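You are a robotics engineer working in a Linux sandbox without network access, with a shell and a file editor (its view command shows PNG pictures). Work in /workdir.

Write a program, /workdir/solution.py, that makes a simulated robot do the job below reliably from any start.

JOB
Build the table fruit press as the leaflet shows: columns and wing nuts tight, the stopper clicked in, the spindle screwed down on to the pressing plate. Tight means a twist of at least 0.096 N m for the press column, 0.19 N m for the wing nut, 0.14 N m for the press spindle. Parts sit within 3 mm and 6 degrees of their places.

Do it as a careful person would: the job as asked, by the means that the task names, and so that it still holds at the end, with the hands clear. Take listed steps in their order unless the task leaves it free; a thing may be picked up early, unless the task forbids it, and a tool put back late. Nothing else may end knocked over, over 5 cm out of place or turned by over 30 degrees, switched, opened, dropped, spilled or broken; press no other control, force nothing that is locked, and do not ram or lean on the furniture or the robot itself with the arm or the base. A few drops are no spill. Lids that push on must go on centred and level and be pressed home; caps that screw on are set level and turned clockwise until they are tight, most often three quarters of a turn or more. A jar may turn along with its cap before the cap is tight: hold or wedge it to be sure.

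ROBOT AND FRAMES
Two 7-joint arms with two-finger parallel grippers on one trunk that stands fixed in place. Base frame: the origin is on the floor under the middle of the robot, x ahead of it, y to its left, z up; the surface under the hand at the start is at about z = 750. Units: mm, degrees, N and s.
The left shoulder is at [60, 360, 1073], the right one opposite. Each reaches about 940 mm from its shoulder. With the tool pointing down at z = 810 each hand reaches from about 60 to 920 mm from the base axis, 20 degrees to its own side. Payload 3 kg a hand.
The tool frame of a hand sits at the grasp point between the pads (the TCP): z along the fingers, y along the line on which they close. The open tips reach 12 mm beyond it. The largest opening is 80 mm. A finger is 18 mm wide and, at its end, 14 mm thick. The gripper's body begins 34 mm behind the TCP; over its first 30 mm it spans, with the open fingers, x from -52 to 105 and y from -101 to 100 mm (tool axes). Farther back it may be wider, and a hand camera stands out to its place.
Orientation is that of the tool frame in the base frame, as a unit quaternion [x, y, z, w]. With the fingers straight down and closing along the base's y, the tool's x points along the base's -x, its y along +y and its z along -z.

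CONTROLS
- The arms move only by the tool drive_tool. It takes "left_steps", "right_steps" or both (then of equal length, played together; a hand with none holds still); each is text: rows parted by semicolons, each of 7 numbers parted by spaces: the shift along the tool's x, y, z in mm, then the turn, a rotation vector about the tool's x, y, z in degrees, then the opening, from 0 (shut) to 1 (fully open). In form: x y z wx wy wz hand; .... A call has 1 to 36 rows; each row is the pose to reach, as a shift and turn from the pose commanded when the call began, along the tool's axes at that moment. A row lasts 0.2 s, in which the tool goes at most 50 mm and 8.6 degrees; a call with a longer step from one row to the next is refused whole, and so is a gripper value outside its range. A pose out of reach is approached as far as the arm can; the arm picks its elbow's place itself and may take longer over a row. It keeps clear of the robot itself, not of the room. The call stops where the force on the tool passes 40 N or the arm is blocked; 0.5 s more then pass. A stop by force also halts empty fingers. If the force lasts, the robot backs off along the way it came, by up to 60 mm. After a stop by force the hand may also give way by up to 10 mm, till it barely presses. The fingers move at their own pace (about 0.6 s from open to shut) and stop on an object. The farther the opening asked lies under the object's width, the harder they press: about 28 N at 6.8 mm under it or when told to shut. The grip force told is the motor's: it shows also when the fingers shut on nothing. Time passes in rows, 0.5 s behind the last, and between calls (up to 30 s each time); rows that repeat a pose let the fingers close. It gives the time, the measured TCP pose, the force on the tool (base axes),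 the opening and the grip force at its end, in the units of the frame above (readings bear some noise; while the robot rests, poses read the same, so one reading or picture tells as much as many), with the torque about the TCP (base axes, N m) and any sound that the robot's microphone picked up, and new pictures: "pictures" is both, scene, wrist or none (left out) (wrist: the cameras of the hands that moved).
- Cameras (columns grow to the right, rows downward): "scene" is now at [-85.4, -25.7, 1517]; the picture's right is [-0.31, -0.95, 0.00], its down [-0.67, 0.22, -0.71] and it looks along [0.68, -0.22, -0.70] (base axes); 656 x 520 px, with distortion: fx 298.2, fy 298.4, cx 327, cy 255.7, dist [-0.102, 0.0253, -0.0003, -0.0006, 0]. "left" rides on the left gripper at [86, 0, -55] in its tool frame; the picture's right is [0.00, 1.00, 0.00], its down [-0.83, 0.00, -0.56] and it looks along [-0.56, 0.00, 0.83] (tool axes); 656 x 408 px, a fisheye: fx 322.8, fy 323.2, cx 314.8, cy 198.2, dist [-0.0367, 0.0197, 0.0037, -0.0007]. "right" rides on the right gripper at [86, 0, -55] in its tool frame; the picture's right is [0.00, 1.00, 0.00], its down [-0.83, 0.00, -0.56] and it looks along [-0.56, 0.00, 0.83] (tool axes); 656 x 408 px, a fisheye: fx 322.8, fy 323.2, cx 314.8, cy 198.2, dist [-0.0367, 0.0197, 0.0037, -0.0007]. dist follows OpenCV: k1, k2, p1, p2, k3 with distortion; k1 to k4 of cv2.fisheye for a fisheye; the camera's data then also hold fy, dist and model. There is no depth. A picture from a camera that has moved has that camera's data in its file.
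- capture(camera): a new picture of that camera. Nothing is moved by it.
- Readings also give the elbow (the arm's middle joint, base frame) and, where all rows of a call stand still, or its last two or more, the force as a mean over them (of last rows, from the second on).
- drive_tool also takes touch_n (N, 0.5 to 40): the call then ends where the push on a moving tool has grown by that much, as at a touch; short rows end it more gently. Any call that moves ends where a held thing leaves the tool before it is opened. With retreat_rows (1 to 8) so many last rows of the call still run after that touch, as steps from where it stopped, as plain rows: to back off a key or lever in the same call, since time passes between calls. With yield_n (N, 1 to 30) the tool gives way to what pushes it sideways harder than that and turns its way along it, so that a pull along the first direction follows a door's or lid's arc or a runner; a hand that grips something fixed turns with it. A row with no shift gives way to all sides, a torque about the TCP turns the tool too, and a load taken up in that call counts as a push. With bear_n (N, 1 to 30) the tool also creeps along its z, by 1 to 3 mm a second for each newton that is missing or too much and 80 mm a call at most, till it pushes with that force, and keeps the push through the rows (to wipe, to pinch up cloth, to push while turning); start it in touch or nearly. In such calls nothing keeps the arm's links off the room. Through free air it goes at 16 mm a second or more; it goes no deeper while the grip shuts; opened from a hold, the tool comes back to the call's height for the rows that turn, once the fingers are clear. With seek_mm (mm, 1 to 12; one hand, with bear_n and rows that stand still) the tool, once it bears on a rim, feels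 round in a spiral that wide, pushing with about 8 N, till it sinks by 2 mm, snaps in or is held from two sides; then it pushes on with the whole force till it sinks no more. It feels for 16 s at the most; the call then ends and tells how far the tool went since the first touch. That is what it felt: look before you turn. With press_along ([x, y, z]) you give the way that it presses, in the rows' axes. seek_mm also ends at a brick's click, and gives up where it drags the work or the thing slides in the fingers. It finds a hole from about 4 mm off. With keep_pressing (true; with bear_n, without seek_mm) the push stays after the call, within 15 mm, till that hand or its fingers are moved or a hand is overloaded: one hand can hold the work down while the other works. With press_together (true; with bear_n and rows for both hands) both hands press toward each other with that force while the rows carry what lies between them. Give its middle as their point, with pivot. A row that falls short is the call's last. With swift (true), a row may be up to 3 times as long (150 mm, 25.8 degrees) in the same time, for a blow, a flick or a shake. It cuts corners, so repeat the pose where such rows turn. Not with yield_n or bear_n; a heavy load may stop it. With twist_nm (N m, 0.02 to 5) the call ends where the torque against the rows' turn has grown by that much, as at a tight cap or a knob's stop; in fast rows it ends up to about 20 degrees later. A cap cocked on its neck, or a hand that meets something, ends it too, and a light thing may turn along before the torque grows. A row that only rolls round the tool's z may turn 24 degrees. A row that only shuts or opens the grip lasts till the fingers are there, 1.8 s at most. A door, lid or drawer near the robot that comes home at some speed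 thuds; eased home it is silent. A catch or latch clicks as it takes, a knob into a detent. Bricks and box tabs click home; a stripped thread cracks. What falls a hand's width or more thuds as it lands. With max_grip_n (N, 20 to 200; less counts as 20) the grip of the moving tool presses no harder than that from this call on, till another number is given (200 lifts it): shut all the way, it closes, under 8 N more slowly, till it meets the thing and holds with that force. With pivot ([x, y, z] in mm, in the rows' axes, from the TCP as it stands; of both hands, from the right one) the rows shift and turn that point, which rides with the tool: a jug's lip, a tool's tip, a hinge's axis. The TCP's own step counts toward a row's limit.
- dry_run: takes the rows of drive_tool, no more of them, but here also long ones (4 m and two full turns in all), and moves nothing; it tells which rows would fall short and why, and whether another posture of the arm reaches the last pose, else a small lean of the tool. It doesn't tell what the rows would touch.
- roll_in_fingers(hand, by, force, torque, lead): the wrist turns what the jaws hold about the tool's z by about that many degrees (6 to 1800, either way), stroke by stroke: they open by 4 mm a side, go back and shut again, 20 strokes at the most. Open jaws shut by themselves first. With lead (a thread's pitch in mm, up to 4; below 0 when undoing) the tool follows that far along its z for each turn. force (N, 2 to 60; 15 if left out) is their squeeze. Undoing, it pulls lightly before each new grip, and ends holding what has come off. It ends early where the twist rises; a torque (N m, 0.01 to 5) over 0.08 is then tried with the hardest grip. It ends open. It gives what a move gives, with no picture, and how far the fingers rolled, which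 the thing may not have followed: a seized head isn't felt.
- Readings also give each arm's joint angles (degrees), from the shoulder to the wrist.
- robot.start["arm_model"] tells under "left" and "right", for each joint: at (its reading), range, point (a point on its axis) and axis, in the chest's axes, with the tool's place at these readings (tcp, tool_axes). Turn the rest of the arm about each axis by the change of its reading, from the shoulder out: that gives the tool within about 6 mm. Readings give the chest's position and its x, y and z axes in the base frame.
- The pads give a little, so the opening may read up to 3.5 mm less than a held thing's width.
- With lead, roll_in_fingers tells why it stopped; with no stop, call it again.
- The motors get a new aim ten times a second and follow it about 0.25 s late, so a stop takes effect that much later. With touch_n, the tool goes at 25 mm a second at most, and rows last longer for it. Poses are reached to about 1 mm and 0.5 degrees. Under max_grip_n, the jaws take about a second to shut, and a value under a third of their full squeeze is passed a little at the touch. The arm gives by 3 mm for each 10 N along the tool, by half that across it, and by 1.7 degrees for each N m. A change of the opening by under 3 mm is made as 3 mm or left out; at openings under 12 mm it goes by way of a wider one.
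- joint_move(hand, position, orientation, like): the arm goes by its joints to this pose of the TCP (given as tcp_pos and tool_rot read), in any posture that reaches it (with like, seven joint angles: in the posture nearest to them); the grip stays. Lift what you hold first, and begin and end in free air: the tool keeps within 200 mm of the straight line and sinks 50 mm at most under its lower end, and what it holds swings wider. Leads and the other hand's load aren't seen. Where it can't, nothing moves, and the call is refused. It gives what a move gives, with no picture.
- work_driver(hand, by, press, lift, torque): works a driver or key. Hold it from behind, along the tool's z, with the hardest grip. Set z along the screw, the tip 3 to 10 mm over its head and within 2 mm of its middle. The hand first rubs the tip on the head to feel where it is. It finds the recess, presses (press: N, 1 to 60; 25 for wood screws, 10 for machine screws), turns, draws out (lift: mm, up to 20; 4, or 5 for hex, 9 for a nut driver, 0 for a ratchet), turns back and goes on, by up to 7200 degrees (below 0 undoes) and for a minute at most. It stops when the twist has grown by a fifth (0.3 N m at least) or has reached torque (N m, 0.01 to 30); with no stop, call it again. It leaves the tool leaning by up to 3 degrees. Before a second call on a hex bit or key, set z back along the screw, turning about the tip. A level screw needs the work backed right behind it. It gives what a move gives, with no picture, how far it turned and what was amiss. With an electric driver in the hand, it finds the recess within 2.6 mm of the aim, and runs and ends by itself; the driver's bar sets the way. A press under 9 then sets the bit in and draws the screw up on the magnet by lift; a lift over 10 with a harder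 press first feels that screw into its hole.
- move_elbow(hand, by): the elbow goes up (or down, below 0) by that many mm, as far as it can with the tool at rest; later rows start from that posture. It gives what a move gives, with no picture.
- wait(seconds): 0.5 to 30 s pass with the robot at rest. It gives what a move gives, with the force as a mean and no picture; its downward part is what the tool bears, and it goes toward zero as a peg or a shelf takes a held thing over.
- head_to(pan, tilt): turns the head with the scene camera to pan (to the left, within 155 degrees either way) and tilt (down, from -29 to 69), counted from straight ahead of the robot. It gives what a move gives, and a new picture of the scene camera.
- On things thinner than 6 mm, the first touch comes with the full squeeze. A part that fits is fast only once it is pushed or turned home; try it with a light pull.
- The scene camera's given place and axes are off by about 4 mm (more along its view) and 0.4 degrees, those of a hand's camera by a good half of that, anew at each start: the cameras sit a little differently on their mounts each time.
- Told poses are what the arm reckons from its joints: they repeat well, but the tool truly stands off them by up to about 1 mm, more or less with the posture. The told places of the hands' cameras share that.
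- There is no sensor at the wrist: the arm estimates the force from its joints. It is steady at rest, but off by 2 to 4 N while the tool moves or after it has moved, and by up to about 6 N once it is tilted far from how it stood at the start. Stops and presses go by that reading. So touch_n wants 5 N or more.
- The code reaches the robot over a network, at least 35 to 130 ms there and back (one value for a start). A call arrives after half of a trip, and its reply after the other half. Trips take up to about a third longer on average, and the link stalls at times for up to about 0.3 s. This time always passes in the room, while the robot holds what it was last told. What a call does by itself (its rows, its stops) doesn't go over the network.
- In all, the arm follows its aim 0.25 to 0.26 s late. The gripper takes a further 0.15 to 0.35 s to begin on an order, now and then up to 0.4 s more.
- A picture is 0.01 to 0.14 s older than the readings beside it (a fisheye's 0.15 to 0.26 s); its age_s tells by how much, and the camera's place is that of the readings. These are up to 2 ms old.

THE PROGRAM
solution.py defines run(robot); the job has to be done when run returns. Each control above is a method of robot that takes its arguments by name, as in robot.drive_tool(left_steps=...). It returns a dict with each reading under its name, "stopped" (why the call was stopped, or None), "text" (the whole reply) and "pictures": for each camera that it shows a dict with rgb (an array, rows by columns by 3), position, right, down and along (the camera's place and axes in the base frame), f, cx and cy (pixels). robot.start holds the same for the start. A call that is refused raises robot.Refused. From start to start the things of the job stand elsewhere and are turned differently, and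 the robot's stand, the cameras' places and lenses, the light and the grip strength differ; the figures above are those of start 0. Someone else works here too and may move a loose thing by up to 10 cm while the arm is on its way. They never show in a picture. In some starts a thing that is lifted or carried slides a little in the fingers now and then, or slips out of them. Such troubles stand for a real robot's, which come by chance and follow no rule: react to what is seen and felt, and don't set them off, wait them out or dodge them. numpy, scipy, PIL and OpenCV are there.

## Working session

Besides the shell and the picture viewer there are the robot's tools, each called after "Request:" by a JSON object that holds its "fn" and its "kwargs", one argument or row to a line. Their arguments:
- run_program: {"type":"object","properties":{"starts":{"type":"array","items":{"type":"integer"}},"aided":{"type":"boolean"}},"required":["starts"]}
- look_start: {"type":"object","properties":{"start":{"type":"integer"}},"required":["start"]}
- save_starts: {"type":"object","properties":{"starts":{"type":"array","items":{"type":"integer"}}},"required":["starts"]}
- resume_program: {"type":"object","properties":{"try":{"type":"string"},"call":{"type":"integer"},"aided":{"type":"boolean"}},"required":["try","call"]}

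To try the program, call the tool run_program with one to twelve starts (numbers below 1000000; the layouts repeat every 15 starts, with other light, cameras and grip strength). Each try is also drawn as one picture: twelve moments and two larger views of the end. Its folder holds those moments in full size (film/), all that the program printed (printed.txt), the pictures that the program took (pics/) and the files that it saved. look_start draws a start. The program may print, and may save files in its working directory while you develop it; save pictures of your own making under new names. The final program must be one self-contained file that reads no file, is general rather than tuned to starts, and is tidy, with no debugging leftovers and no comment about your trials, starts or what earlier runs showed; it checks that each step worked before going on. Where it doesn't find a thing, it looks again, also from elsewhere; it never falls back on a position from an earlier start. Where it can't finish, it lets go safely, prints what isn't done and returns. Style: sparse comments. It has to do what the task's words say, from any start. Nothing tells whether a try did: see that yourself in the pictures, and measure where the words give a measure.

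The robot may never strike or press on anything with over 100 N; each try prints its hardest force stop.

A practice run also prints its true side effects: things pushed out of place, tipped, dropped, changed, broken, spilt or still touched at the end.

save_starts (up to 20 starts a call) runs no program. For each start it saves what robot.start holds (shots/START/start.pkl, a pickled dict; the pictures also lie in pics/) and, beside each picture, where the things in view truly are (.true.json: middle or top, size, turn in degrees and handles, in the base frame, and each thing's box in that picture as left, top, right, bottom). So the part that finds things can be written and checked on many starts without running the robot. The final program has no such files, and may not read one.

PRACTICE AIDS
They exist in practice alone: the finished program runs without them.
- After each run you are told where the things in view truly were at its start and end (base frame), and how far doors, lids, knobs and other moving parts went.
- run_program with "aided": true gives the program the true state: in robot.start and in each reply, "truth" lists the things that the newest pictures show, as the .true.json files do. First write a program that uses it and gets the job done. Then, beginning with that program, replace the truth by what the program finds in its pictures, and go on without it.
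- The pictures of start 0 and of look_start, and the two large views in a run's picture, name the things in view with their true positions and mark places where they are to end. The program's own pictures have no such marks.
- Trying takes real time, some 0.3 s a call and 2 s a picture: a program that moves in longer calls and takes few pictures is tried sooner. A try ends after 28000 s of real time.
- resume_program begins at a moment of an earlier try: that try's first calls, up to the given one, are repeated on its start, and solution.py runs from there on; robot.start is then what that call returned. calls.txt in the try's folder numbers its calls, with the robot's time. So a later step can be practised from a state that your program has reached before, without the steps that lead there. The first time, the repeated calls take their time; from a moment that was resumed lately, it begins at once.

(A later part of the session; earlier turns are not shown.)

```bash
cd /workdir; cat src/20_shapes.py src/35_world.py
```

```text
# ---------------------------------------------------------------- shapes

def placed(edges, pose):
    vectors = (edges[:, 3:12].reshape(-1, 3) @ pose[:3, :3].T).reshape(-1, 9)
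    return np.c_[carry(pose, edges[:, :3]), vectors, edges[:, 12:]]


def prism(outline, low, high, pose=np.eye(4), smooth=False, hollow=False, seen=True, hard=True):
    """A convex solid: its face planes and points along its edges.

    An edge point is a row of place, direction, two face normals, sharpness and length.
    """
    ring = np.c_[np.array(outline, float), np.zeros(len(outline))]
    sides = np.roll(ring, -1, 0) - ring
    normals = np.cross(sides, Z) / norm(sides, axis=1)[:, None]
    facing = -normals if hollow else normals
    spacing = 3 if seen else 8
    rows = []

    def edge(start, way, one, two, sharp, bulge=False):
        count = max(1, round(norm(way) / spacing))
        for k in range(count):
            point, along = start + way * (k + 0.5) / count, way / norm(way)
            if bulge:
                point[:2] *= norm(start[:2]) / norm(point[:2])
                along = np.cross(Z, point) / norm(point[:2])
            rows.append([*point, *along, *one, *two, sharp, norm(way) / count])

    for k, corner in enumerate(ring):
        edge(corner + low * Z, sides[k], facing[k], -Z, True, smooth)
        edge(corner + high * Z, sides[k], facing[k], Z, True, smooth)
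        if not hollow:
            edge(corner + low * Z, (high - low) * Z, facing[k - 1], facing[k], not smooth)
    planes = np.r_[np.c_[normals, -(normals * ring).sum(1)], [[0, 0, -1, low], [0, 0, 1, -high]]]
    planes = planes[np.arange(18) % len(planes)] @ inverse(pose)
    return dict(edges=placed(np.array(rows), pose), planes=planes, seen=seen, hard=hard and not hollow)


def block(x0, x1, y0, y1, z0, z1, pose=np.eye(4), **how):
    return prism([(x0, y0), (x1, y0), (x1, y1), (x0, y1)], z0, z1, pose, **how)


def rod(radius, low, high, x=0, y=0, rot=np.eye(3), z=0, **how):
    outline = [radius * heading(a)[:2] for a in np.arange(16) * 22.5]
    return prism(outline, low, high, frame((x, y, z), rot), smooth=True, **how)


def tube(inner, outer, low, high):
    """A ring: round edges for the eye, straight pieces for what it hides and blocks."""
    a, b = heading(-15)[:2], heading(15)[:2]
    corner = min(1.04 * inner, outer - 1.5)
    pieces = [prism([corner * a, outer * a, outer * b, corner * b], low, high, frame(rot=turn(Z, 30 * k)), seen=False)
              for k in range(12)]
    return [rod(outer, low, high, hard=False), rod(inner, low, high, hollow=True), *pieces]


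def lathe(*profile):
    """The outline, for the eye alone, of a smooth body with these radii at these heights."""
    points = np.array([(radius, 0, z) for radius, z in profile], float)
    ways = np.diff(points, axis=0)
    normals, lengths = unit(np.cross(Y, ways)), norm(ways, axis=1)
    rows = [[*point, *Y, *one, *two, 0, 0.39 * point[0]] for point, one, two in zip(points[1:], normals, normals[1:])]
    for point, way, normal, length, count in zip(points, ways, normals, lengths, np.ceil(lengths / 3)):
        rows += [[*(point + way * share), *unit(way), *turn(Z, -11.25) @ normal, *turn(Z, 11.25) @ normal, 0, length / count]
                 for share in (np.arange(count) + 0.5) / count]
    edges = [placed(np.array(rows), frame(rot=turn(Z, 22.5 * k))) for k in range(16)]
    return dict(edges=np.concatenate(edges), seen=True, hard=False)


class Shape:
    def __init__(self, *solids):
        hard = [solid for solid in solids if solid['hard']]
        self.edges = np.concatenate([solid['edges'] for solid in solids if solid['seen']] or [np.zeros((0, 14))])
        self.planes = np.array([solid['planes'] for solid in hard])
        self.pieces = [solid['edges'][:, :3] for solid in hard]
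        self.points = np.concatenate(self.pieces)
        self.middle = (self.points.min(0) + self.points.max(0)) / 2
        self.radius = norm(self.points - self.middle, axis=1).max()


class Thing:
    def __init__(self, shape, pose):
        self.shape, self.pose = shape, pose

    @property
    def middle(self):
        return carry(self.pose, self.shape.middle)


# Sizes are those of the kit. Parts have their origin at the foot, with z up as they are mounted.
SIDEWAYS = turn(X, 90)
POCKETS = [frame(50 * heading(36 * k), turn(Z, 36 * k)) for k in range(10)]
SLOTS = [frame((x, 188 + 46 * k, 4)) for k in range(5) for x in (-78, -22)]
WING = [(7, 1.5), (19.4, 13), (18.7, 20.4), (12, 20.2), (7, 9)]

BASE = Shape(
    *tube(82, 85, 18, 40), *tube(42, 59.6, 24, 40), rod(82, 18, 24, seen=False),
    *[block(-4.6, 4.6, -11.6, 11.6, 24, 40, pocket, hollow=True) for pocket in POCKETS],
    *[block(-69.7, 69.7, y - 13.5, y + 13.5, 0, 17.6) for y in (-105, 105)],
    *[block(-15.4, 15.4, y - 18.5, y + 18.5, 17.6, 35.4) for y in (-102.6, 102.6)],
    *[rod(3.8, 35.4, 49.5, 0, y) for y in (-105, 105)],
    rod(10, 23, 24.5, -71), rod(5.3, 24, 24.5, -71, hollow=True))
BOARD = Shape(
    block(-140, 190, -410, 410, -12, 0),
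    block(-102, -78, -202, -178, 0, 12.3), rod(5, 0, 12.3, -90, -190, hollow=True),
    block(-33.3, 3.3, -323.3, -286.7, 0, 26), rod(6.2, 0, 26, -15, -305, hollow=True),
    *[rod(3.5, 0, 8, x, y) for x, y in ((-90, -270), (-90, -340), (-15, -190), (50, -190))],
    *[block(135, 165, y - 5, y + 5, 0, 10) for y in (-50, 50)],
    *[block(x - 6, x + 6, y - 14.7, y + 14.7, 0, 8.7) for x in (-77, 77) for y in (-105, 105)],
    *[block(-49.5, 49.5, y - 6, y + 6, 0, 8.7) for y in (-127, 127)],
    block(-89.6, -10.4, 170, 390, 0, 17.5),
    *[block(-4.8, 4.8, -12, 12, 0, 13.5, slot, hollow=True) for slot in SLOTS])
LABEL = Shape(block(-133, -111, -55, 55, 0, 0.3))
TABLE = Shape(block(0, 825, -618, 618, -5, 0))
LEAFLET = Shape(block(0, 4, -210, 210, 3, 301, frame(rot=turn(Y, 29))))

STOPPER = Shape(rod(4.7, 0, 7), rod(7.7, 7, 25), rod(9, 25, 37), rod(7.6, 38.3, 38.4))
COLUMN = Shape(rod(8, 0, 97), rod(4, 97, 127))
SLAT = Shape(block(-4.3, 4.3, -11.5, 11.5, 0, 84.5))
HOOP = Shape(rod(58.2, 0, 18.8, hard=False), rod(46.4, 16, 18.8, hollow=True), *tube(46.4, 60, 0, 18.8)[2:],
             block(58.2, 77, -6.6, 6.6, 0, 19), block(-77, -58.2, -6.6, 6.6, 0, 19))
PLATE = Shape(rod(40.5, 0, 12), rod(14, 12, 98.5))
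BAR = Shape(block(-15, 15, -120, 120, 0, 18), rod(13, 18, 22), rod(6.5, 0, 22, hollow=True),
            *[rod(4.5, 0, 18, 0, y, hollow=True) for y in (-105, 105)])
NUT = Shape(rod(8.3, 0, 10.1), rod(4, 0, 10.1, hollow=True),
            *[prism(WING, -1.75, 1.75, frame(rot=turn(Z, a) @ SIDEWAYS)) for a in (0, 180)])
SPINDLE = Shape(lathe((0, -1), (2, -0.6), (3.7, 0.6), (4.6, 2.4), (4.85, 4), (4.85, 62.6)), rod(2.5, -1, 2, seen=False),
                rod(5.2, 2, 62.6, seen=False), rod(9.8, 62.6, 79), rod(4.85, -41.5, 41.5, rot=turn(Y, 90), z=71.7))

FINGER = Shape(block(-9, 9, 0, 14, -7, 12, seen=False),
               prism([(0, -7), (14, -7), (26, -25), (26, -34), (8, -34)][::-1], -10, 10,
                     frame(rot=np.array([Y, Z, X]).T), seen=False))
PAD = Shape(block(-8.7, 8.7, 0, 9.3, -6.3, 8.8), block(8.6, 8.7, 9.3, 14.2, -6, 9))
PAD.edges = PAD.edges[(PAD.edges[:, 1] > 2) & ((PAD.edges[:, 1] < 9) | (PAD.edges[:, 0] > 8.65) & (PAD.edges[:, 5] > 0.9))]
PALM = Shape(block(-22, 22, -102, 102, -100, -33, seen=False), block(-54, -22, -20, 20, -86, -43, seen=False))
CAMERA = Shape(block(70, 110, -17, 17, -84, -45, seen=False), block(22, 70, -15, 15, -100, -72, seen=False))
LENS = frame((86, 0, -55), np.array([[0, -0.8265, -0.563], [1, 0, 0], [0, -0.563, 0.8265]]))


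def fingers(gap):
    return [frame(gap / 2 * y, np.array([X, y, Z])) for y in (Y, -Y)]


# ---------------------------------------------------------------- the kit

class Grip:
    """Where the middle of the pads meets a part. With no `axis` they may close from any side of it.

    A `rough` grip serves only to lay the part down elsewhere; a `level` one closes level however the part is rolled.
    """

    def __init__(self, point, axis, width, cost=0.0, rough=False, level=False):
        self.point, self.axis, self.width = np.array(point, float), axis, width
        self.cost, self.rough, self.level = cost, rough, level


class Thread:
    """How far a part sinks and turns till it is tight, with what twist, and how the fingers get back past its wings."""

    def __init__(self, travel, degrees, twist, stroke, opening, lift=0):
        self.travel, self.degrees, self.twist = travel, degrees, twist
        self.stroke, self.opening, self.lift = stroke, opening, lift

    def sunk(self, turned):
        return self.travel * min(1, turned / self.degrees)


class Kind:
    """A kind of part.

    `rests` are the ways in which it can lie, each with the turn after which it looks the same. `seats` are its
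    places on the base and `stands` those on the board, each with the depth by which it enters them.
    """

    def __init__(self, name, shape, rests, grips, seats, stands=(), rounded=False, thread=None, least=0.24):
        self.name, self.shape, self.rests, self.grips = name, shape, rests, grips
        self.seats, self.stands, self.rounded, self.thread, self.least = seats, stands, rounded, thread, least


class Part(Thing):
    """A part; its pose is None while it is held or lost. `hints` are poses in which it may have been left."""

    def __init__(self, kind, pose=None):
        super().__init__(kind.shape, pose)
        self.kind, self.in_stand = kind, pose is not None
        self.seat, self.fast, self.done = None, False, False
        self.last_seen, self.doubted, self.hints, self.views = None, np.zeros(3), [], []


LEVEL = np.eye(3)
PINS = [frame((x, y, 0)) for x, y in ((-15, -190), (50, -190), (-90, -270), (-90, -340))]
RISERS = frame((150, 0, 10))
KINDS = {kind.name: kind for kind in (
    Kind('stopper', STOPPER, [(turn(X, 86), 360), (turn(X, 180), 0)],
         [Grip((0, 0, 31.5), None, 17.5), Grip((0, 0, 34), None, 17.5, 0.4), Grip((0, 0, 36), None, 17.5, 1.2),
          Grip((0, 0, 24), None, 17, 1, rough=True), Grip((0, 0, 13), None, 15.4, 1, rough=True),
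          Grip((0, 0, 19.2), Z, 38.4, 2, rough=True)],
         seats=[(frame((-71, 0, 18.5)), 5.8)], stands=[(frame((-90, -190, 5.3)), 7)], rounded=True),
    Kind('column', COLUMN, [(LEVEL, 0), (SIDEWAYS, 360)],
         [Grip((0, 0, 94), None, 15.7), Grip((0, 0, 75), None, 15.7, rough=True)],
         seats=[(frame((0, y, 40)), 9.5) for y in (-105, 105)], stands=[(pin, 8) for pin in PINS],
         rounded=True, thread=Thread(4.5, 1100, 0.12, 280, 25), least=0.18),
    Kind('slat', SLAT, [(turn(Y, 90), 180), (SIDEWAYS, 180), (LEVEL, 180)],
         [Grip((0, 0, 78), X, 8.4)] + [Grip((0, 0, z), axis, width, (92 - z) / 20, rough=True)
                                       for z in (76, 66, 44) for axis, width in ((X, 8.4), (Y, 22.6))],
         seats=[(moved(pocket, 24 * Z), 16) for pocket in POCKETS], stands=[(slot, 13.5) for slot in SLOTS]),
    Kind('hoop', HOOP, [(LEVEL, 180)],
         [Grip((x, 0, 13), Y, 13.6) for x in (-70, 70)]
         + [Grip(53 * heading(a) + 13 * Z, heading(a), 15.5, 2, rough=True) for a in (45, 90, 135, 225, 270, 315)],
         seats=[(frame((0, 0, 93)), 16)], least=0.3),
    Kind('plate', PLATE, [(LEVEL, 0), (turn(X, 107), 360)],
         [Grip((0, 0, 84), None, 27.8), Grip((0, 0, 90), None, 27.8, 0.5), Grip((0, 0, 55), None, 27.8, 1, rough=True)],
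         seats=[(frame((0, 0, 24)), 16)], rounded=True, least=0.3),
    Kind('bar', BAR, [(LEVEL, 180), (turn(Y, 90), 360)],
         [Grip((0, 0, 13), X, 30), Grip((0, 25, 9), Z, 18, 2, rough=True)]
         + [Grip((0, y, 13), X, 30, abs(y) / 30, rough=abs(y) > 80) for y in (-100, -72, 72, 100)],
         seats=[(frame((0, 0, 133)), 30)]),
    Kind('nut', NUT, [(LEVEL, 180), (turn(X, 124), 360), (SIDEWAYS, 360)],
         [Grip((0, 0, 10.7), Y, 16.1), Grip((0, 0, 14.5), X, 38.4, 1, rough=True, level=True)]
         + [Grip((x, 0, 17), Y, 3.5, 3, rough=True) for x in (-18.5, 18.5)],
         seats=[(frame((0, y, 157.7)), 5.3) for y in (-105, 105)], thread=Thread(6.7, 2190, 0.25, 180, 45)),
    Kind('spindle', SPINDLE, [(turn(X, 86), 360)],
         [Grip((0, 0, 72), Y, 19.5)] + [Grip((0, 0, z), None, 11.5, (44 - z) / 9, rough=True) for z in (44, 38, 28, 18)]
         + [Grip((x, 0, 71.7), axis, 9.6, 3, rough=True) for x in (-28, 28) for axis in (Y, Z)],
         seats=[(frame((0, 0, 136)), 19)], stands=[(frame((-15, -305, 1)), 25)],
         thread=Thread(13, 1300, 0.2, 180, 32, 22)))}


# ---------------------------------------------------------------- the table top

@functools.lru_cache(48)
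def footprint(shape, pose_bytes):
    """The top of a shape, in tenths of a millimetre, as pieces of a height map."""
    pose, patches = np.frombuffer(pose_bytes).reshape(4, 4), []
    for points, planes in zip(shape.pieces, shape.planes @ inverse(pose)):
        cells = carry(pose, points)[:, :2] - Relief.CORNER
        low = np.clip(cells.min(0) - 5, 0, Relief.SIZE).astype(int)
        high = np.clip(cells.max(0) + 6, 0, Relief.SIZE).astype(int)
        x, y = (np.arange(low[k], high[k], dtype=np.float32) + Relief.CORNER[k] for k in (0, 1))
        top, bottom = np.inf, -np.inf
        for a, b, c, d in np.unique(planes, axis=0).tolist():
            level = -(a * x[:, None] + b * y + d) / (c if abs(c) > 1e-4 else 1e-4)
            top, bottom = (np.minimum(top, level), bottom) if c > -1e-4 else (top, np.maximum(bottom, level))
        patches.append((np.s_[low[0]:high[0], low[1]:high[1]], np.where(top >= bottom, 10 * top + 0.5, 0).astype(np.int16)))
    return patches


class Relief:
    """A height map of things, which can be read with the things widened or narrowed."""
    CORNER, SIZE = (370, -920), (830, 1640)

    def __init__(self, things):
        self.maps = {0: np.zeros(self.SIZE, np.int16)}
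        for thing in things:
            for cells, top in footprint(thing.shape, thing.pose.tobytes()):
                np.maximum(self.maps[0][cells], top, out=self.maps[0][cells])

    def height(self, points, widen=0):
        if widen not in self.maps:
            form = cv2.MORPH_ELLIPSE if abs(widen) < 10 else cv2.MORPH_RECT
            kernel = cv2.getStructuringElement(form, (2 * abs(widen) + 1,) * 2)
            self.maps[widen] = (cv2.dilate if widen > 0 else cv2.erode)(self.maps[0], kernel)
        x, y = (np.clip(points[..., k] - (self.CORNER[k] - 0.5), 0, self.SIZE[k] - 1).astype(np.int32) for k in (0, 1))
        return self.maps[widen].take(x * self.SIZE[1] + y) * np.float32(0.1)

    def rise(self, points, widen=0):
        """How far the points have to rise to be clear."""
        return (self.height(points, widen) - points[..., 2]).max(-1)


def oddness(views, things, points):
    """How thickly unexplained edges lie about each point of the table, in the views that show it."""
    levels = []
    for view in views:
        uv, distance = view.project(points), norm(points - view.eye, axis=1)
        bare = view.cover([thing for thing in things if thing.shape is TABLE], 0) & ~view.hidden
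        bare &= ~view.cover([thing for thing in things if isinstance(thing, Part)], 2)
        shown = view.inside(uv, 12) & bare[view.cell(uv)] & (distance < 480)
        dense = cv2.GaussianBlur((view.strange & bare).astype(np.float32), (0, 0), 9)
        levels.append(np.where(shown, np.minimum(dense[view.cell(uv)], 0.1), np.nan))
    count = np.isfinite(levels).sum(0)
    return (np.nansum(np.sqrt(levels), 0) / (count + 0.5)) ** 2


def attitudes(kind, at, ground, odd):
    """How a part may be turned that rests near a point; if `odd`, when it leans on something."""
    if odd:
        return [turn(Z, yaw) @ turn(X, lean) @ turn(Z, roll) for yaw in range(0, 360, 15) for lean in range(18, 163, 18)
                for roll in range(0, 1 if kind.rounded else 180, 45)]
    radius, leans = kind.shape.radius, [LEVEL]
    around = np.array([heading(a) for a in range(0, 360, 30)])
    slope = np.clip(ground.height(at + 0.8 * radius * around), at[2] - 14, at[2] + 14) @ around
    if norm(slope) > 8:
        leans += [turn(unit(np.cross(slope, Z)), share * np.degrees(12 / radius)) for share in (0.4, 0.8, 1.2)]
    return [lean @ turn(Z, yaw) @ rest for rest, period in kind.rests for lean in leans for yaw in range(0, max(period, 1), 12)]


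def guesses(shape, at, rots, views, ground):
    """For each attitude, the likeliest pose near a point with the shape on the ground; the best first."""
    step = 1.2 + shape.radius / 17
    shifts, found = grid(*[step * np.arange(-7, 8)] * 2), []
    for rot in rots:
        pose = frame(at - rot @ shape.middle, rot)
        points = carry(pose, shape.points[::len(shape.points) // 80 + 1])
        rise = ground.rise(points + shifts[:, None], -3)
        scores = sweep(shape, moved(pose, np.median(rise) * Z), shifts + np.outer(rise - np.median(rise), Z), views, 0.7 * step)
        best = scores.argmax()
        found.append((scores[best], moved(pose, shifts[best] + rise[best] * Z)))
    return sorted(found, key=lambda guess: -guess[0])


def anneal(shape, pose, views, ground):
    """The likeliest pose near this one with the shape on the ground, leaning or not, by a shrinking cloud of tries."""
    chance, scatter = np.random.default_rng(0), np.diag([4.0, 4, 1, 11, 11, 8]) ** 2
    for blur in np.geomspace(2 + shape.radius / 30, 0.5, 16):
        changes, middle = chance.multivariate_normal(np.zeros(6), scatter, 400), carry(pose, shape.middle)
        rise = ground.rise(displaced(carry(pose, shape.points[::len(shape.points) // 250 + 1]), changes, middle), -1)
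        changes[:, 2] += rise - np.clip(rise, -2, 1.5)
        best = changes[np.argsort(-sweep(shape, pose, changes, views, blur, 200))[:40]]
        scatter = (scatter + best.T @ best / len(best)) / 2
        pose = frame(middle) @ nudge(best.mean(0)) @ frame(-middle) @ pose
    return pose


def nearest_rest(kind, rest, down):
    """A way to rest, spun about the part's axis to come nearest to how it rests now."""
    return max((rest @ turn(Z, a) for a in range(0, 360, 3 if kind.rounded else 180)), key=lambda rot: -rot[2] @ down)


def rested(kind, pose, ground):
    """The nearest pose in which a part lies on level ground."""
    down = downward(pose)
    rest = max((nearest_rest(kind, rest, down) for rest, _ in kind.rests), key=lambda rot: -rot[2] @ down)
    pose = spun(pose, between(-rest[2], down), 1, kind.shape.middle)
    return moved(pose, ground.rise(carry(pose, kind.shape.points), -2) * Z)


def settle(kind, pose, views, things, spread, rough=True):
    """Fits a part. Gives the agreement and the pose."""
    shape = kind.shape
    pivot = frame(carry(pose, shape.middle), turn(Z, bearing(pose[:3, 2])))
    if rough:
        pose = fit(shape, pose, views, things, spread, pivot, (7, 5, 4, 3))
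        if not kind.rounded and tilt(pose) < 30:
            pose = slide(shape, [spun(pose, Z, a) for a in range(0, 180, 5)], np.zeros((1, 3)), views, 1.2)
    pose = fit(shape, pose, views, things, spread, pivot, (4, 3, 2, 2) if rough else (2, 2))
    taken = any(norm(carry(pose, shape.middle) - thing.middle) < 9 for thing in things if thing.shape is shape)
    return 0 if taken else agreement(shape, pose, views, things), pose


def polish(kind, pose, views, things, ground):
    """Fits a part as lying level and, in doubt, as leaning."""
    shape = kind.shape
    best = settle(kind, rested(kind, pose, ground), views, things, (4, 4, 0.01, 4 if shape is SPINDLE else 0.01, 0.01, 10))
    if best[0] < kind.least + 0.05 or shape is SPINDLE or np.ptp(ground.height(carry(best[1], shape.points))) > 1:
        for start in (pose, best[1]):
            score, found = settle(kind, anneal(shape, start, views, ground), views, things, (2, 2, 2, 3, 3, 3), False)
            best = best_of([best, (score - (0.01 if shape is SPINDLE else 0.04), found)])
    rise = ground.rise(carry(best[1], shape.points), -2)
    return best[0], moved(best[1], rise * Z) if abs(rise) < 2.5 else best[1]


def locate(kind, views, things, near=None, reach=1000, hints=(), odd=False):
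    """How well the views show a part that is not among the things, and in which pose."""
    for view in views:
        view.explain(things)
    shape, best = kind.shape, (0, None)
    ground = Relief([thing for thing in things if not isinstance(thing, Part)])
    for hint in hints:
        sunk = ground.rise(carry(hint, shape.points), -2) > 3
        best = best_of([best, settle(kind, hint, views, things, (1.5, 1.5, 1, 2, 2, 4)) if sunk
                        else polish(kind, hint, views, things, ground)])
    points = grid(np.arange(380, 1150, 5), np.arange(-890, 690, 5))
    points[:, 2] = ground.height(points, 6)
    points = points[(points[:, 2] > 0) & (Relief([t for t in things if t.shape is LEAFLET]).height(points) == 0)]
    if near is not None:
        points = points[norm((points - near)[:, :2], axis=1) < reach]
    heat = oddness(views, things, points + 8 * Z)
    for peak in range(14):
        if not len(heat) or heat.max() < 0.004 or best[0] > kind.least + 0.09:
            break
        at = points[heat.argmax()]
        for _ in range(3):
            close = norm((points - at)[:, :2], axis=1) < 1.2 * shape.radius
            at = heat[close] ** 2 @ points[close] / (heat[close] ** 2).sum()
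        heat[heat.argmax()] = 0
        heat[norm((points - at)[:, :2], axis=1) < 8 + 0.6 * shape.radius] = 0
        at[2] = ground.height(at)
        sharp = sorted((view for view in views if view.shows(at + 8 * Z)), key=lambda view: norm(view.eye - at))[:4]
        for propped in {False, odd and peak < 3}:
            for score, pose in guesses(shape, at, attitudes(kind, at, ground, propped), sharp, ground)[:3]:
                if score > 0.5 * kind.least and best[0] < kind.least + 0.15:
                    best = best_of([best, polish(kind, pose, sharp, things, ground)])
    return best
```

```bash
cd /workdir; cat src/30_vision.py
```

```text
# ---------------------------------------------------------------- pictures

BINS = 8
LENS_SPREAD = (4, 4, 4, 0.5, 0.5, 0.5)


def pierced(points, eye, planes):
    """Which lines of sight from the points to the eye pass through one of the solids."""
    if not len(planes) or not len(points):
        return np.zeros(len(points), bool)
    flat = planes.reshape(-1, 4).astype(np.float32)
    near = (points.astype(np.float32) @ flat[:, :3].T + flat[:, 3] + 0.5).reshape(len(points), *planes.shape[:2])
    far = (flat[:, :3] @ eye.astype(np.float32) + flat[:, 3] + 0.5).reshape(planes.shape[:2])
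    crossing = near / (near - far + 1e-9)
    enter = np.where(near > 0, np.where(far < 0, crossing, 2), 0).max(2)
    leave = np.where(far > 0, crossing, 1).min(2)
    return (enter < leave).any(1)


class View:
    """A picture from a hand's camera, with the edges in it."""

    def __init__(self, picture, correction=np.eye(4), gap=None):
        self.rgb = np.ascontiguousarray(picture['rgb'])
        self.focal = float(picture['f']), float(picture.get('fy', picture['f']))
        self.centre = float(picture['cx']), float(picture['cy'])
        self.dist = [float(k) for k in picture['dist']]
        self.fisheye = picture.get('model') == 'fisheye'
        axes = Rotation.from_matrix(np.array([picture[k] for k in ('right', 'down', 'along')]).T).as_matrix()
        self.told = frame(picture['position'], axes)
        self.pose = self.told @ correction
        self.gap, self.hand = gap, []
        if gap is not None:
            tool = self.told @ inverse(LENS)
            self.hand = [Thing(PALM, tool)] + [Thing(FINGER, tool @ finger) for finger in fingers(gap - 1)]
        self.hidden = self.strange = self.gaps = self.chance = None

    @property
    def eye(self):
        return self.pose[:3, 3]

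    def pixels(self, local):
        x, y, z = local[..., 0], local[..., 1], local[..., 2]
        k, r = self.dist, np.sqrt(x * x + y * y) + 1e-6
        if self.fisheye:
            angle = np.minimum(np.arctan2(r, z), 1.5)
            s = angle * angle
            bent = angle * (1 + s * (k[0] + s * (k[1] + s * (k[2] + s * k[3]))))
        else:
            slope = np.minimum(r / np.maximum(z, 1e-6), 2)
            s = slope * slope
            bent = slope * (1 + s * (k[0] + s * (k[1] + s * k[4])))
        return np.stack([side * (bent / r) * f + c for side, f, c in zip((x, y), self.focal, self.centre)], -1)

    def project(self, points):
        return self.pixels((points - self.eye) @ self.pose[:3, :3])

    def inside(self, uv, border=5):
        u, v, (rows, columns) = uv[..., 0], uv[..., 1], self.rgb.shape[:2]
        return ((u > border) & (u < columns - 1 - border) & (v > border) & (v < rows - 1 - border)
                & ((u - self.centre[0]) ** 2 + (v - self.centre[1]) ** 2 < (345 - border) ** 2))

    def cell(self, uv):
        return (np.clip(uv[..., 1] + 0.5, 0, self.rgb.shape[0] - 1).astype(int),
                np.clip(uv[..., 0] + 0.5, 0, self.rgb.shape[1] - 1).astype(int))

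    def shows(self, point):
        uv = self.project(point)
        return self.inside(uv, 12) and not self.hidden[self.cell(uv)]

    def blockers(self, things, at, radius):
        """The planes of the solids that may stand between the camera and a ball."""
        found = [np.zeros((0, 18, 4))]
        for thing in things + self.hand:
            planes = thing.shape.planes @ inverse(thing.pose)
            ends = planes @ np.array([[*at, 1], [*self.eye, 1]]).T
            steps = np.linspace(0, 1, 25)
            distance = (ends[..., :1] * (1 - steps) + ends[..., 1:] * steps).max(1)
            found.append(planes[(distance < radius * (1 - steps) + norm(at - self.eye) / 48).any(1)])
        return np.concatenate(found)

    def outline(self, shape, pose, blockers=None, most=None):
        """The visible edge points of a shape: places, directions and lengths."""
        edges = shape.edges
        eye = carry(inverse(pose), self.eye)
        sight = eye - edges[:, :3]
        one, two = (sight * edges[:, 6:9]).sum(1) > 0, (sight * edges[:, 9:12]).sum(1) > 0
        edges = edges[(one != two) | (one & (edges[:, 12] > 0))]
        stride = -(-len(edges) // most) if most and len(edges) else 1
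        edges = edges[::stride]
        points = carry(pose, edges[:, :3])
        keep = self.inside(self.project(points))
        if blockers is not None:
            keep[keep] = ~pierced(points[keep], self.eye, np.r_[shape.planes @ inverse(pose), blockers])
        return points[keep], edges[keep, 3:6] @ pose[:3, :3].T, edges[keep, 13] * stride

    def across(self, points, directions):
        """Pixels of edge points, the unit normals there, and pixels to the millimetre along the edge."""
        uv = self.project(points)
        along = (self.project(points + 0.1 * directions) - uv) * 10
        scale = norm(along, axis=-1) + 1e-9
        return uv, along[..., ::-1] * [-1, 1] / scale[..., None], scale

    def trace(self, uv, normals, reach):
        """How far along each normal the picture has its edge, and how clear that edge is."""
        steps = np.arange(-reach - 2, reach + 2.1, 0.5)
        profile = 0
        for side in (-1, 0, 1):
            grid = uv[:, None] + normals[:, None] * steps[:, None] + side * (normals[:, ::-1] * [-1, 1])[:, None]
            profile = profile + cv2.remap(self.rgb, grid.astype(np.float32), None, cv2.INTER_LINEAR) / 3
        slope = norm(gaussian_filter1d(profile, 1.4, axis=1, order=1), axis=2)
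        contrast = slope / (profile.mean((1, 2))[:, None] + 40)
        peak = (slope[:, 1:-1] >= slope[:, :-2]) & (slope[:, 1:-1] > slope[:, 2:]) & (abs(steps[1:-1]) <= reach)
        worth = peak * np.sqrt(contrast[:, 1:-1]) * np.exp(-(steps[1:-1] / reach) ** 2)
        rows, best = np.arange(len(uv)), worth.argmax(1) + 1
        a, b, c = slope[rows, best - 1], slope[rows, best], slope[rows, best + 1]
        offset = steps[best] + 0.5 * np.clip((a - c) / (2 * (a - 2 * b + c) - 1e-9), -1, 1)
        return offset, np.clip(contrast[rows, best] / 0.03 - 0.35, 0, 1) * (worth.max(1) > 0)

    def gradients(self):
        soft = cv2.GaussianBlur(self.rgb.astype(np.float32), (0, 0), 0.8)
        level = cv2.blur(soft.mean(2), (5, 5))[..., None] + 40
        return [cv2.Sobel(soft, cv2.CV_32F, *order, scale=0.125) / level for order in ((1, 0), (0, 1))]

    def steepness(self):
        """For each direction, how clear an edge of it each pixel is, from 0 to 1."""
        gx, gy = self.gradients()
        levels = np.array([norm(gx * x + gy * y, axis=2) for x, y, _ in (heading(180 * k / BINS).tolist() for k in range(BINS))])
        levels = np.clip((levels - 0.6 * np.roll(levels, BINS // 2, 0)) / 0.032 - 0.2, 0, 1)
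        return np.array([cv2.GaussianBlur(cv2.dilate(level, np.ones((2, 2), np.uint8)), (0, 0), 0.6) for level in levels])

    def edges(self):
        """Edge pixels, with a bit for each direction."""
        gx, gy = self.gradients()
        xx, yy, xy = dot(gx, gx), dot(gy, gy), dot(gx, gy)
        angle = 0.5 * np.arctan2(2 * xy, xx - yy)
        size = np.sqrt((xx + yy + np.hypot(xx - yy, 2 * xy)) / 2)
        low = max(0.022, 3.2 * np.percentile(size, 35))
        thin = cv2.Canny((1000 * size * np.cos(angle)).astype(np.int16), (1000 * size * np.sin(angle)).astype(np.int16),
                         1000 * low, 1700 * low, L2gradient=True) > 0
        bits = np.zeros(thin.shape, np.uint8)
        bits[thin] = sum((abs(wrap(np.degrees(angle[thin]) - 180 * k / BINS, 180)) < 19) << k for k in range(BINS))
        return bits

    @staticmethod
    def bin(normals):
        return np.round(np.arctan2(normals[..., 1], normals[..., 0]) * BINS / np.pi).astype(int) % BINS

    def cover(self, things, grow=3):
        """The pixels that the things take up."""
        mask = np.zeros(self.rgb.shape[:2], np.uint8)
        for thing in things:
            for piece in thing.shape.pieces:
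                points = carry(thing.pose, piece)
                uv = self.project(points[(points - self.eye) @ self.pose[:3, 2] > -5])
                if len(uv):
                    cv2.fillConvexPoly(mask, cv2.convexHull(np.round(uv).astype(np.int32)), 1)
        return cv2.dilate(mask, np.ones((2 * grow + 1,) * 2, np.uint8)) > 0

    def explain(self, things):
        """Keeps the edges that the known things do not account for."""
        known = np.zeros((BINS, *self.rgb.shape[:2]), np.uint8)
        for thing in things:
            points, directions, _ = self.outline(thing.shape, thing.pose)
            bins = self.bin(self.across(points, directions)[1])
            for step in np.linspace(-1.5, 1.5, 5):
                known[(bins, *self.cell(self.project(points + step * directions)))] = 1
        known = known | np.roll(known, 1, 0) | np.roll(known, -1, 0)
        self.hidden = self.cover(self.hand + [thing for thing in things if thing.shape in (LABEL, LEAFLET)])
        strange = [(self.edges & 1 << k > 0) & ~self.hidden & (cv2.dilate(mask, np.ones((5, 5), np.uint8)) == 0)
                   for k, mask in enumerate(known)]
        self.gaps = np.array([cv2.convertScaleAbs(cv2.distanceTransform((~edges).view(np.uint8), cv2.DIST_L2, 3), alpha=8)
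                              for edges in strange])
        self.strange, self.chance = np.any(strange, 0), {}

    def support(self, uv, normals, blur):
        """How much nearer pixels are to an unexplained edge of their direction than chance has it."""
        blur = 1.4 ** max(0, round(np.log(blur) / np.log(1.4)))
        near = np.round(100 * np.exp(-0.5 * (np.arange(256) / 8 / blur) ** 2)).astype(np.int8)
        if blur not in self.chance:
            mean = np.mean([cv2.LUT(gaps, near) for gaps in self.gaps], 0, np.float32)
            self.chance[blur] = cv2.GaussianBlur(mean, (0, 0), 3 + blur).astype(np.int8)
        cells = self.cell(uv)
        return (near[self.gaps[(self.bin(normals), *cells)]] - self.chance[blur][cells]) / 100

    def still_shows(self, thing, others):
        """Whether most of a thing's visible edges have an edge in the picture close by, best an unexplained one."""
        self.explain(others)
        blockers = self.blockers(others, thing.middle, thing.shape.radius)
        points, directions, lengths = self.outline(thing.shape, thing.pose, blockers, 300)
        uv, normals, scale = self.across(points, directions)
        gaps = self.gaps[(self.bin(normals), *self.cell(uv))] / 8 * norm(points - self.eye, axis=1) / self.focal[0]
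        clear = np.minimum(4 * self.trace(uv, normals, 3)[1], 1) if len(uv) else 0
        return ((gaps < 2) + clear - 1.05) @ (lengths * scale * ~self.hidden[self.cell(uv)]) > -10


def fit(shape, pose, views, things, spread, pivot=None, reaches=(6, 4, 3, 2, 2), lens_spread=None, most=300):
    """Moves a shape till its edges lie on those in the pictures.

    `spread` is how far it may be off, in mm and degrees about the axes of `pivot`. With `lens_spread`
    the views' common mounting error is found along with it.
    """
    pivot = frame(carry(pose, shape.middle)) if pivot is None else pivot
    prior = 1 / np.maximum(np.r_[spread, np.zeros(6) if lens_spread is None else lens_spread], 1e-4) ** 2
    blockers = [view.blockers(things, carry(pose, shape.middle), shape.radius + 5) for view in views]
    change = np.zeros(12)
    if lens_spread is not None:
        lens = inverse(views[0].told) @ views[0].pose
        change[6:] = [*lens[:3, 3], *rotvec(lens[:3, :3])]
    found = pose
    for reach in reaches:
        slopes, offsets, weights = [np.zeros((0, 12))], [[]], [[]]
        outlines = [(view, 1, view.outline(shape, found, planes, most)) for view, planes in zip(views, blockers)]
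        if lens_spread is not None:
            outlines += [(view, 0, view.outline(PAD, view.told @ inverse(LENS) @ finger))
                         for view in views for finger in fingers(view.gap)]
        for view, free, (points, directions, lengths) in outlines:
            if not len(points):
                continue
            uv, normals, scale = view.across(points, directions)
            offset, clear = view.trace(uv, normals, reach)
            pull = np.stack([((view.project(points + 0.1 * axis) - uv) * normals).sum(1) * 10 for axis in np.eye(3)], 1)
            parts = []
            for sign, about in ((free, pivot @ frame(change[:3])), (-1, view.pose)):
                parts += [sign * pull @ about[:3, :3],
                          sign * np.radians(np.cross(points - about[:3, 3], pull)) @ about[:3, :3]]
            slopes.append(np.hstack(parts))
            offsets.append(offset)
            weights.append(clear * np.minimum(lengths * scale / 5, 1) * (1 if free else 10))
        slopes, offsets, weights = map(np.concatenate, (slopes, offsets, weights))
        step = np.zeros(12)
        for _ in range(5):
            trust = weights / (1 + ((offsets - slopes @ step) / (0.3 * reach)) ** 2) ** 2
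            step = np.linalg.solve(slopes.T * trust @ slopes + np.diag(prior), slopes.T * trust @ offsets - prior * change)
        change += step
        found = pivot @ nudge(change[:6]) @ inverse(pivot) @ pose
        if lens_spread is not None:
            for view in views:
                view.pose = view.told @ nudge(change[6:])
    return found


def agreement(shape, pose, views, things):
    """The share of a shape's visible edges that the pictures confirm."""
    good = shown = 0
    for view in views:
        blockers = view.blockers(things, carry(pose, shape.middle), shape.radius)
        points, directions, lengths = view.outline(shape, pose, blockers, 300)
        if len(points):
            uv, normals, scale = view.across(points, directions)
            good += view.support(uv, normals, 1) @ (lengths * scale)
            shown += lengths @ scale
    return good / (shown + 40)


def displaced(points, changes, about):
    """Points after each of many small changes: shifts, or shifts and turns about a point."""
    points, changes = np.float32(points.T)[:, None], np.float32(changes.T)[..., None]
    swing = np.cross(np.radians(changes[3:]), points - np.float32(about)[:, None, None], axis=0) if len(changes) > 3 else 0
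    return np.moveaxis(points + changes[:3] + swing, 0, -1)


def sweep(shape, pose, changes, views, blur, most=None):
    """How well the pictures bear out a shape after each of the small changes."""
    good, shown = np.zeros(len(changes)), 40
    for view in views:
        points, directions, lengths = view.outline(shape, pose, np.zeros((0, 18, 4)), most or int(50 + shape.radius))
        if len(points):
            _, normals, scale = view.across(points, directions)
            into = inverse(view.pose)
            local = (changes.reshape(-1, 3) @ view.pose[:3, :3]).reshape(changes.shape)
            uv = view.pixels(displaced(carry(into, points), local, carry(into @ pose, shape.middle)))
            support = view.support(uv, normals, blur * view.focal[0] / norm(points - view.eye, axis=1).mean())
            good += (support * view.inside(uv)) @ (lengths * scale)
            shown += lengths @ scale
    return good / shown


def grid(xs, ys):
    return np.stack(np.meshgrid(xs, ys, [0.0], indexing='ij'), -1).reshape(-1, 3)


def slide(shape, poses, shifts, views, blur):
    """The best of the poses, at the best of the shifts."""
    scores = np.array([sweep(shape, pose, shifts, views, blur, 250) for pose in poses])
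    pose, shift = np.unravel_index(scores.argmax(), scores.shape)
    return moved(poses[pose], shifts[shift])


def slid(shape, pose, pads, view, price):
    """Where a held part is now. It counts as slid down, or as swung, only if that explains the view better by a price."""
    steepness, side = view.steepness(), unit(np.cross(pads[:3, 1], Z))
    down, steps = np.cross(pads[:3, 1], side), grid(np.arange(-1.5, 1.6, 0.5), np.arange(-1.5, 13.1, 0.5))
    sinks = steps[:, 1] * (steps[:, 1] > 2)
    blockers, found = view.blockers([], carry(pose, shape.middle), shape.radius + 15), []
    for angle in np.arange(-30, 31, 1.5):
        swung = spun(pads, Y, angle) @ inverse(pads) @ pose
        points, directions, lengths = view.outline(shape, swung, blockers, 400)
        uv, normals, scale = view.across(points, directions)
        telling = np.hypot(*[dot(view.project(points + way) - uv, normals) for way in (side, down)])
        weights = lengths * scale * np.minimum(telling / 1.2, 1) ** 2
        uv = view.project(points + (steps @ np.array([side, down, Z]))[:, None])
        scores = ((steepness[(view.bin(normals), *view.cell(uv))] - 0.3) * view.inside(uv)) @ weights / (weights.sum() + 30)
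        scores -= price * (2 if abs(angle) > 2 else sinks > 0)
        found.append((scores.max(), moved(swung if abs(angle) > 2 else pose, sinks[scores.argmax()] * down)))
    return best_of(found)[1]


def red_disc(view, height):
    """Where a picture shows a red disc like the press's tray near that height, and how clearly."""
    xs, ys = np.arange(350, 1050, 5), np.arange(-650, 650, 5)
    points = grid(xs, ys) + height * Z
    uv = view.project(points)
    red, green, blue = view.rgb[view.cell(uv)].T
    shown = view.inside(uv) & ((points - view.eye) @ view.pose[:3, 2] > 0)
    mask = ((red > 1.7 * green + 5) & (red > 1.5 * blue) & shown).reshape(len(xs), len(ys)).astype(np.float32)
    radius = 5 * norm(np.mgrid[-26:27, -26:27], axis=0)
    disc, ring = radius < 85, (radius > 100) & (radius < 130)
    score = cv2.filter2D(mask, -1, disc / disc.sum() - 0.5 * ring / ring.sum())
    return points[score.argmax()], score.max()


def find_fingers(views):
    """Sets the views right, roughly, by where they show the black pads end."""
    side, tip = np.linspace(-5, 8, 6), np.linspace(3, 8, 4)
    dark = np.r_[np.outer(side, Z) + [8.7, 8.5, 0], np.outer(tip, Y) + [8.7, 0, 7.6], np.outer(tip, Y) + [-7.4, 0, -6.3]]
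    light = dark + np.repeat([[0, 1.6, 0], [0, 0, 2.4], [-2.6, 0, 0]], [6, 4, 4], 0)
    shifts, score = np.mgrid[-9:9.1:0.75, -9:9.1:0.75, -9:9.1:0.75].reshape(3, -1).T, 0
    for view in views:
        grey = np.log(view.rgb.mean(2) + 10)
        for points, sign in ((light, 1), (dark, -1)):
            points = points + view.gap / 2 * Y
            local = carry(inverse(LENS), np.r_[points, points * [1, -1, 1]])
            score = score + sign * grey[view.cell(view.pixels(local - shifts[:, None]))].sum(1)
    for view in views:
        view.pose = view.told @ frame(shifts[np.argmax(score)])
```

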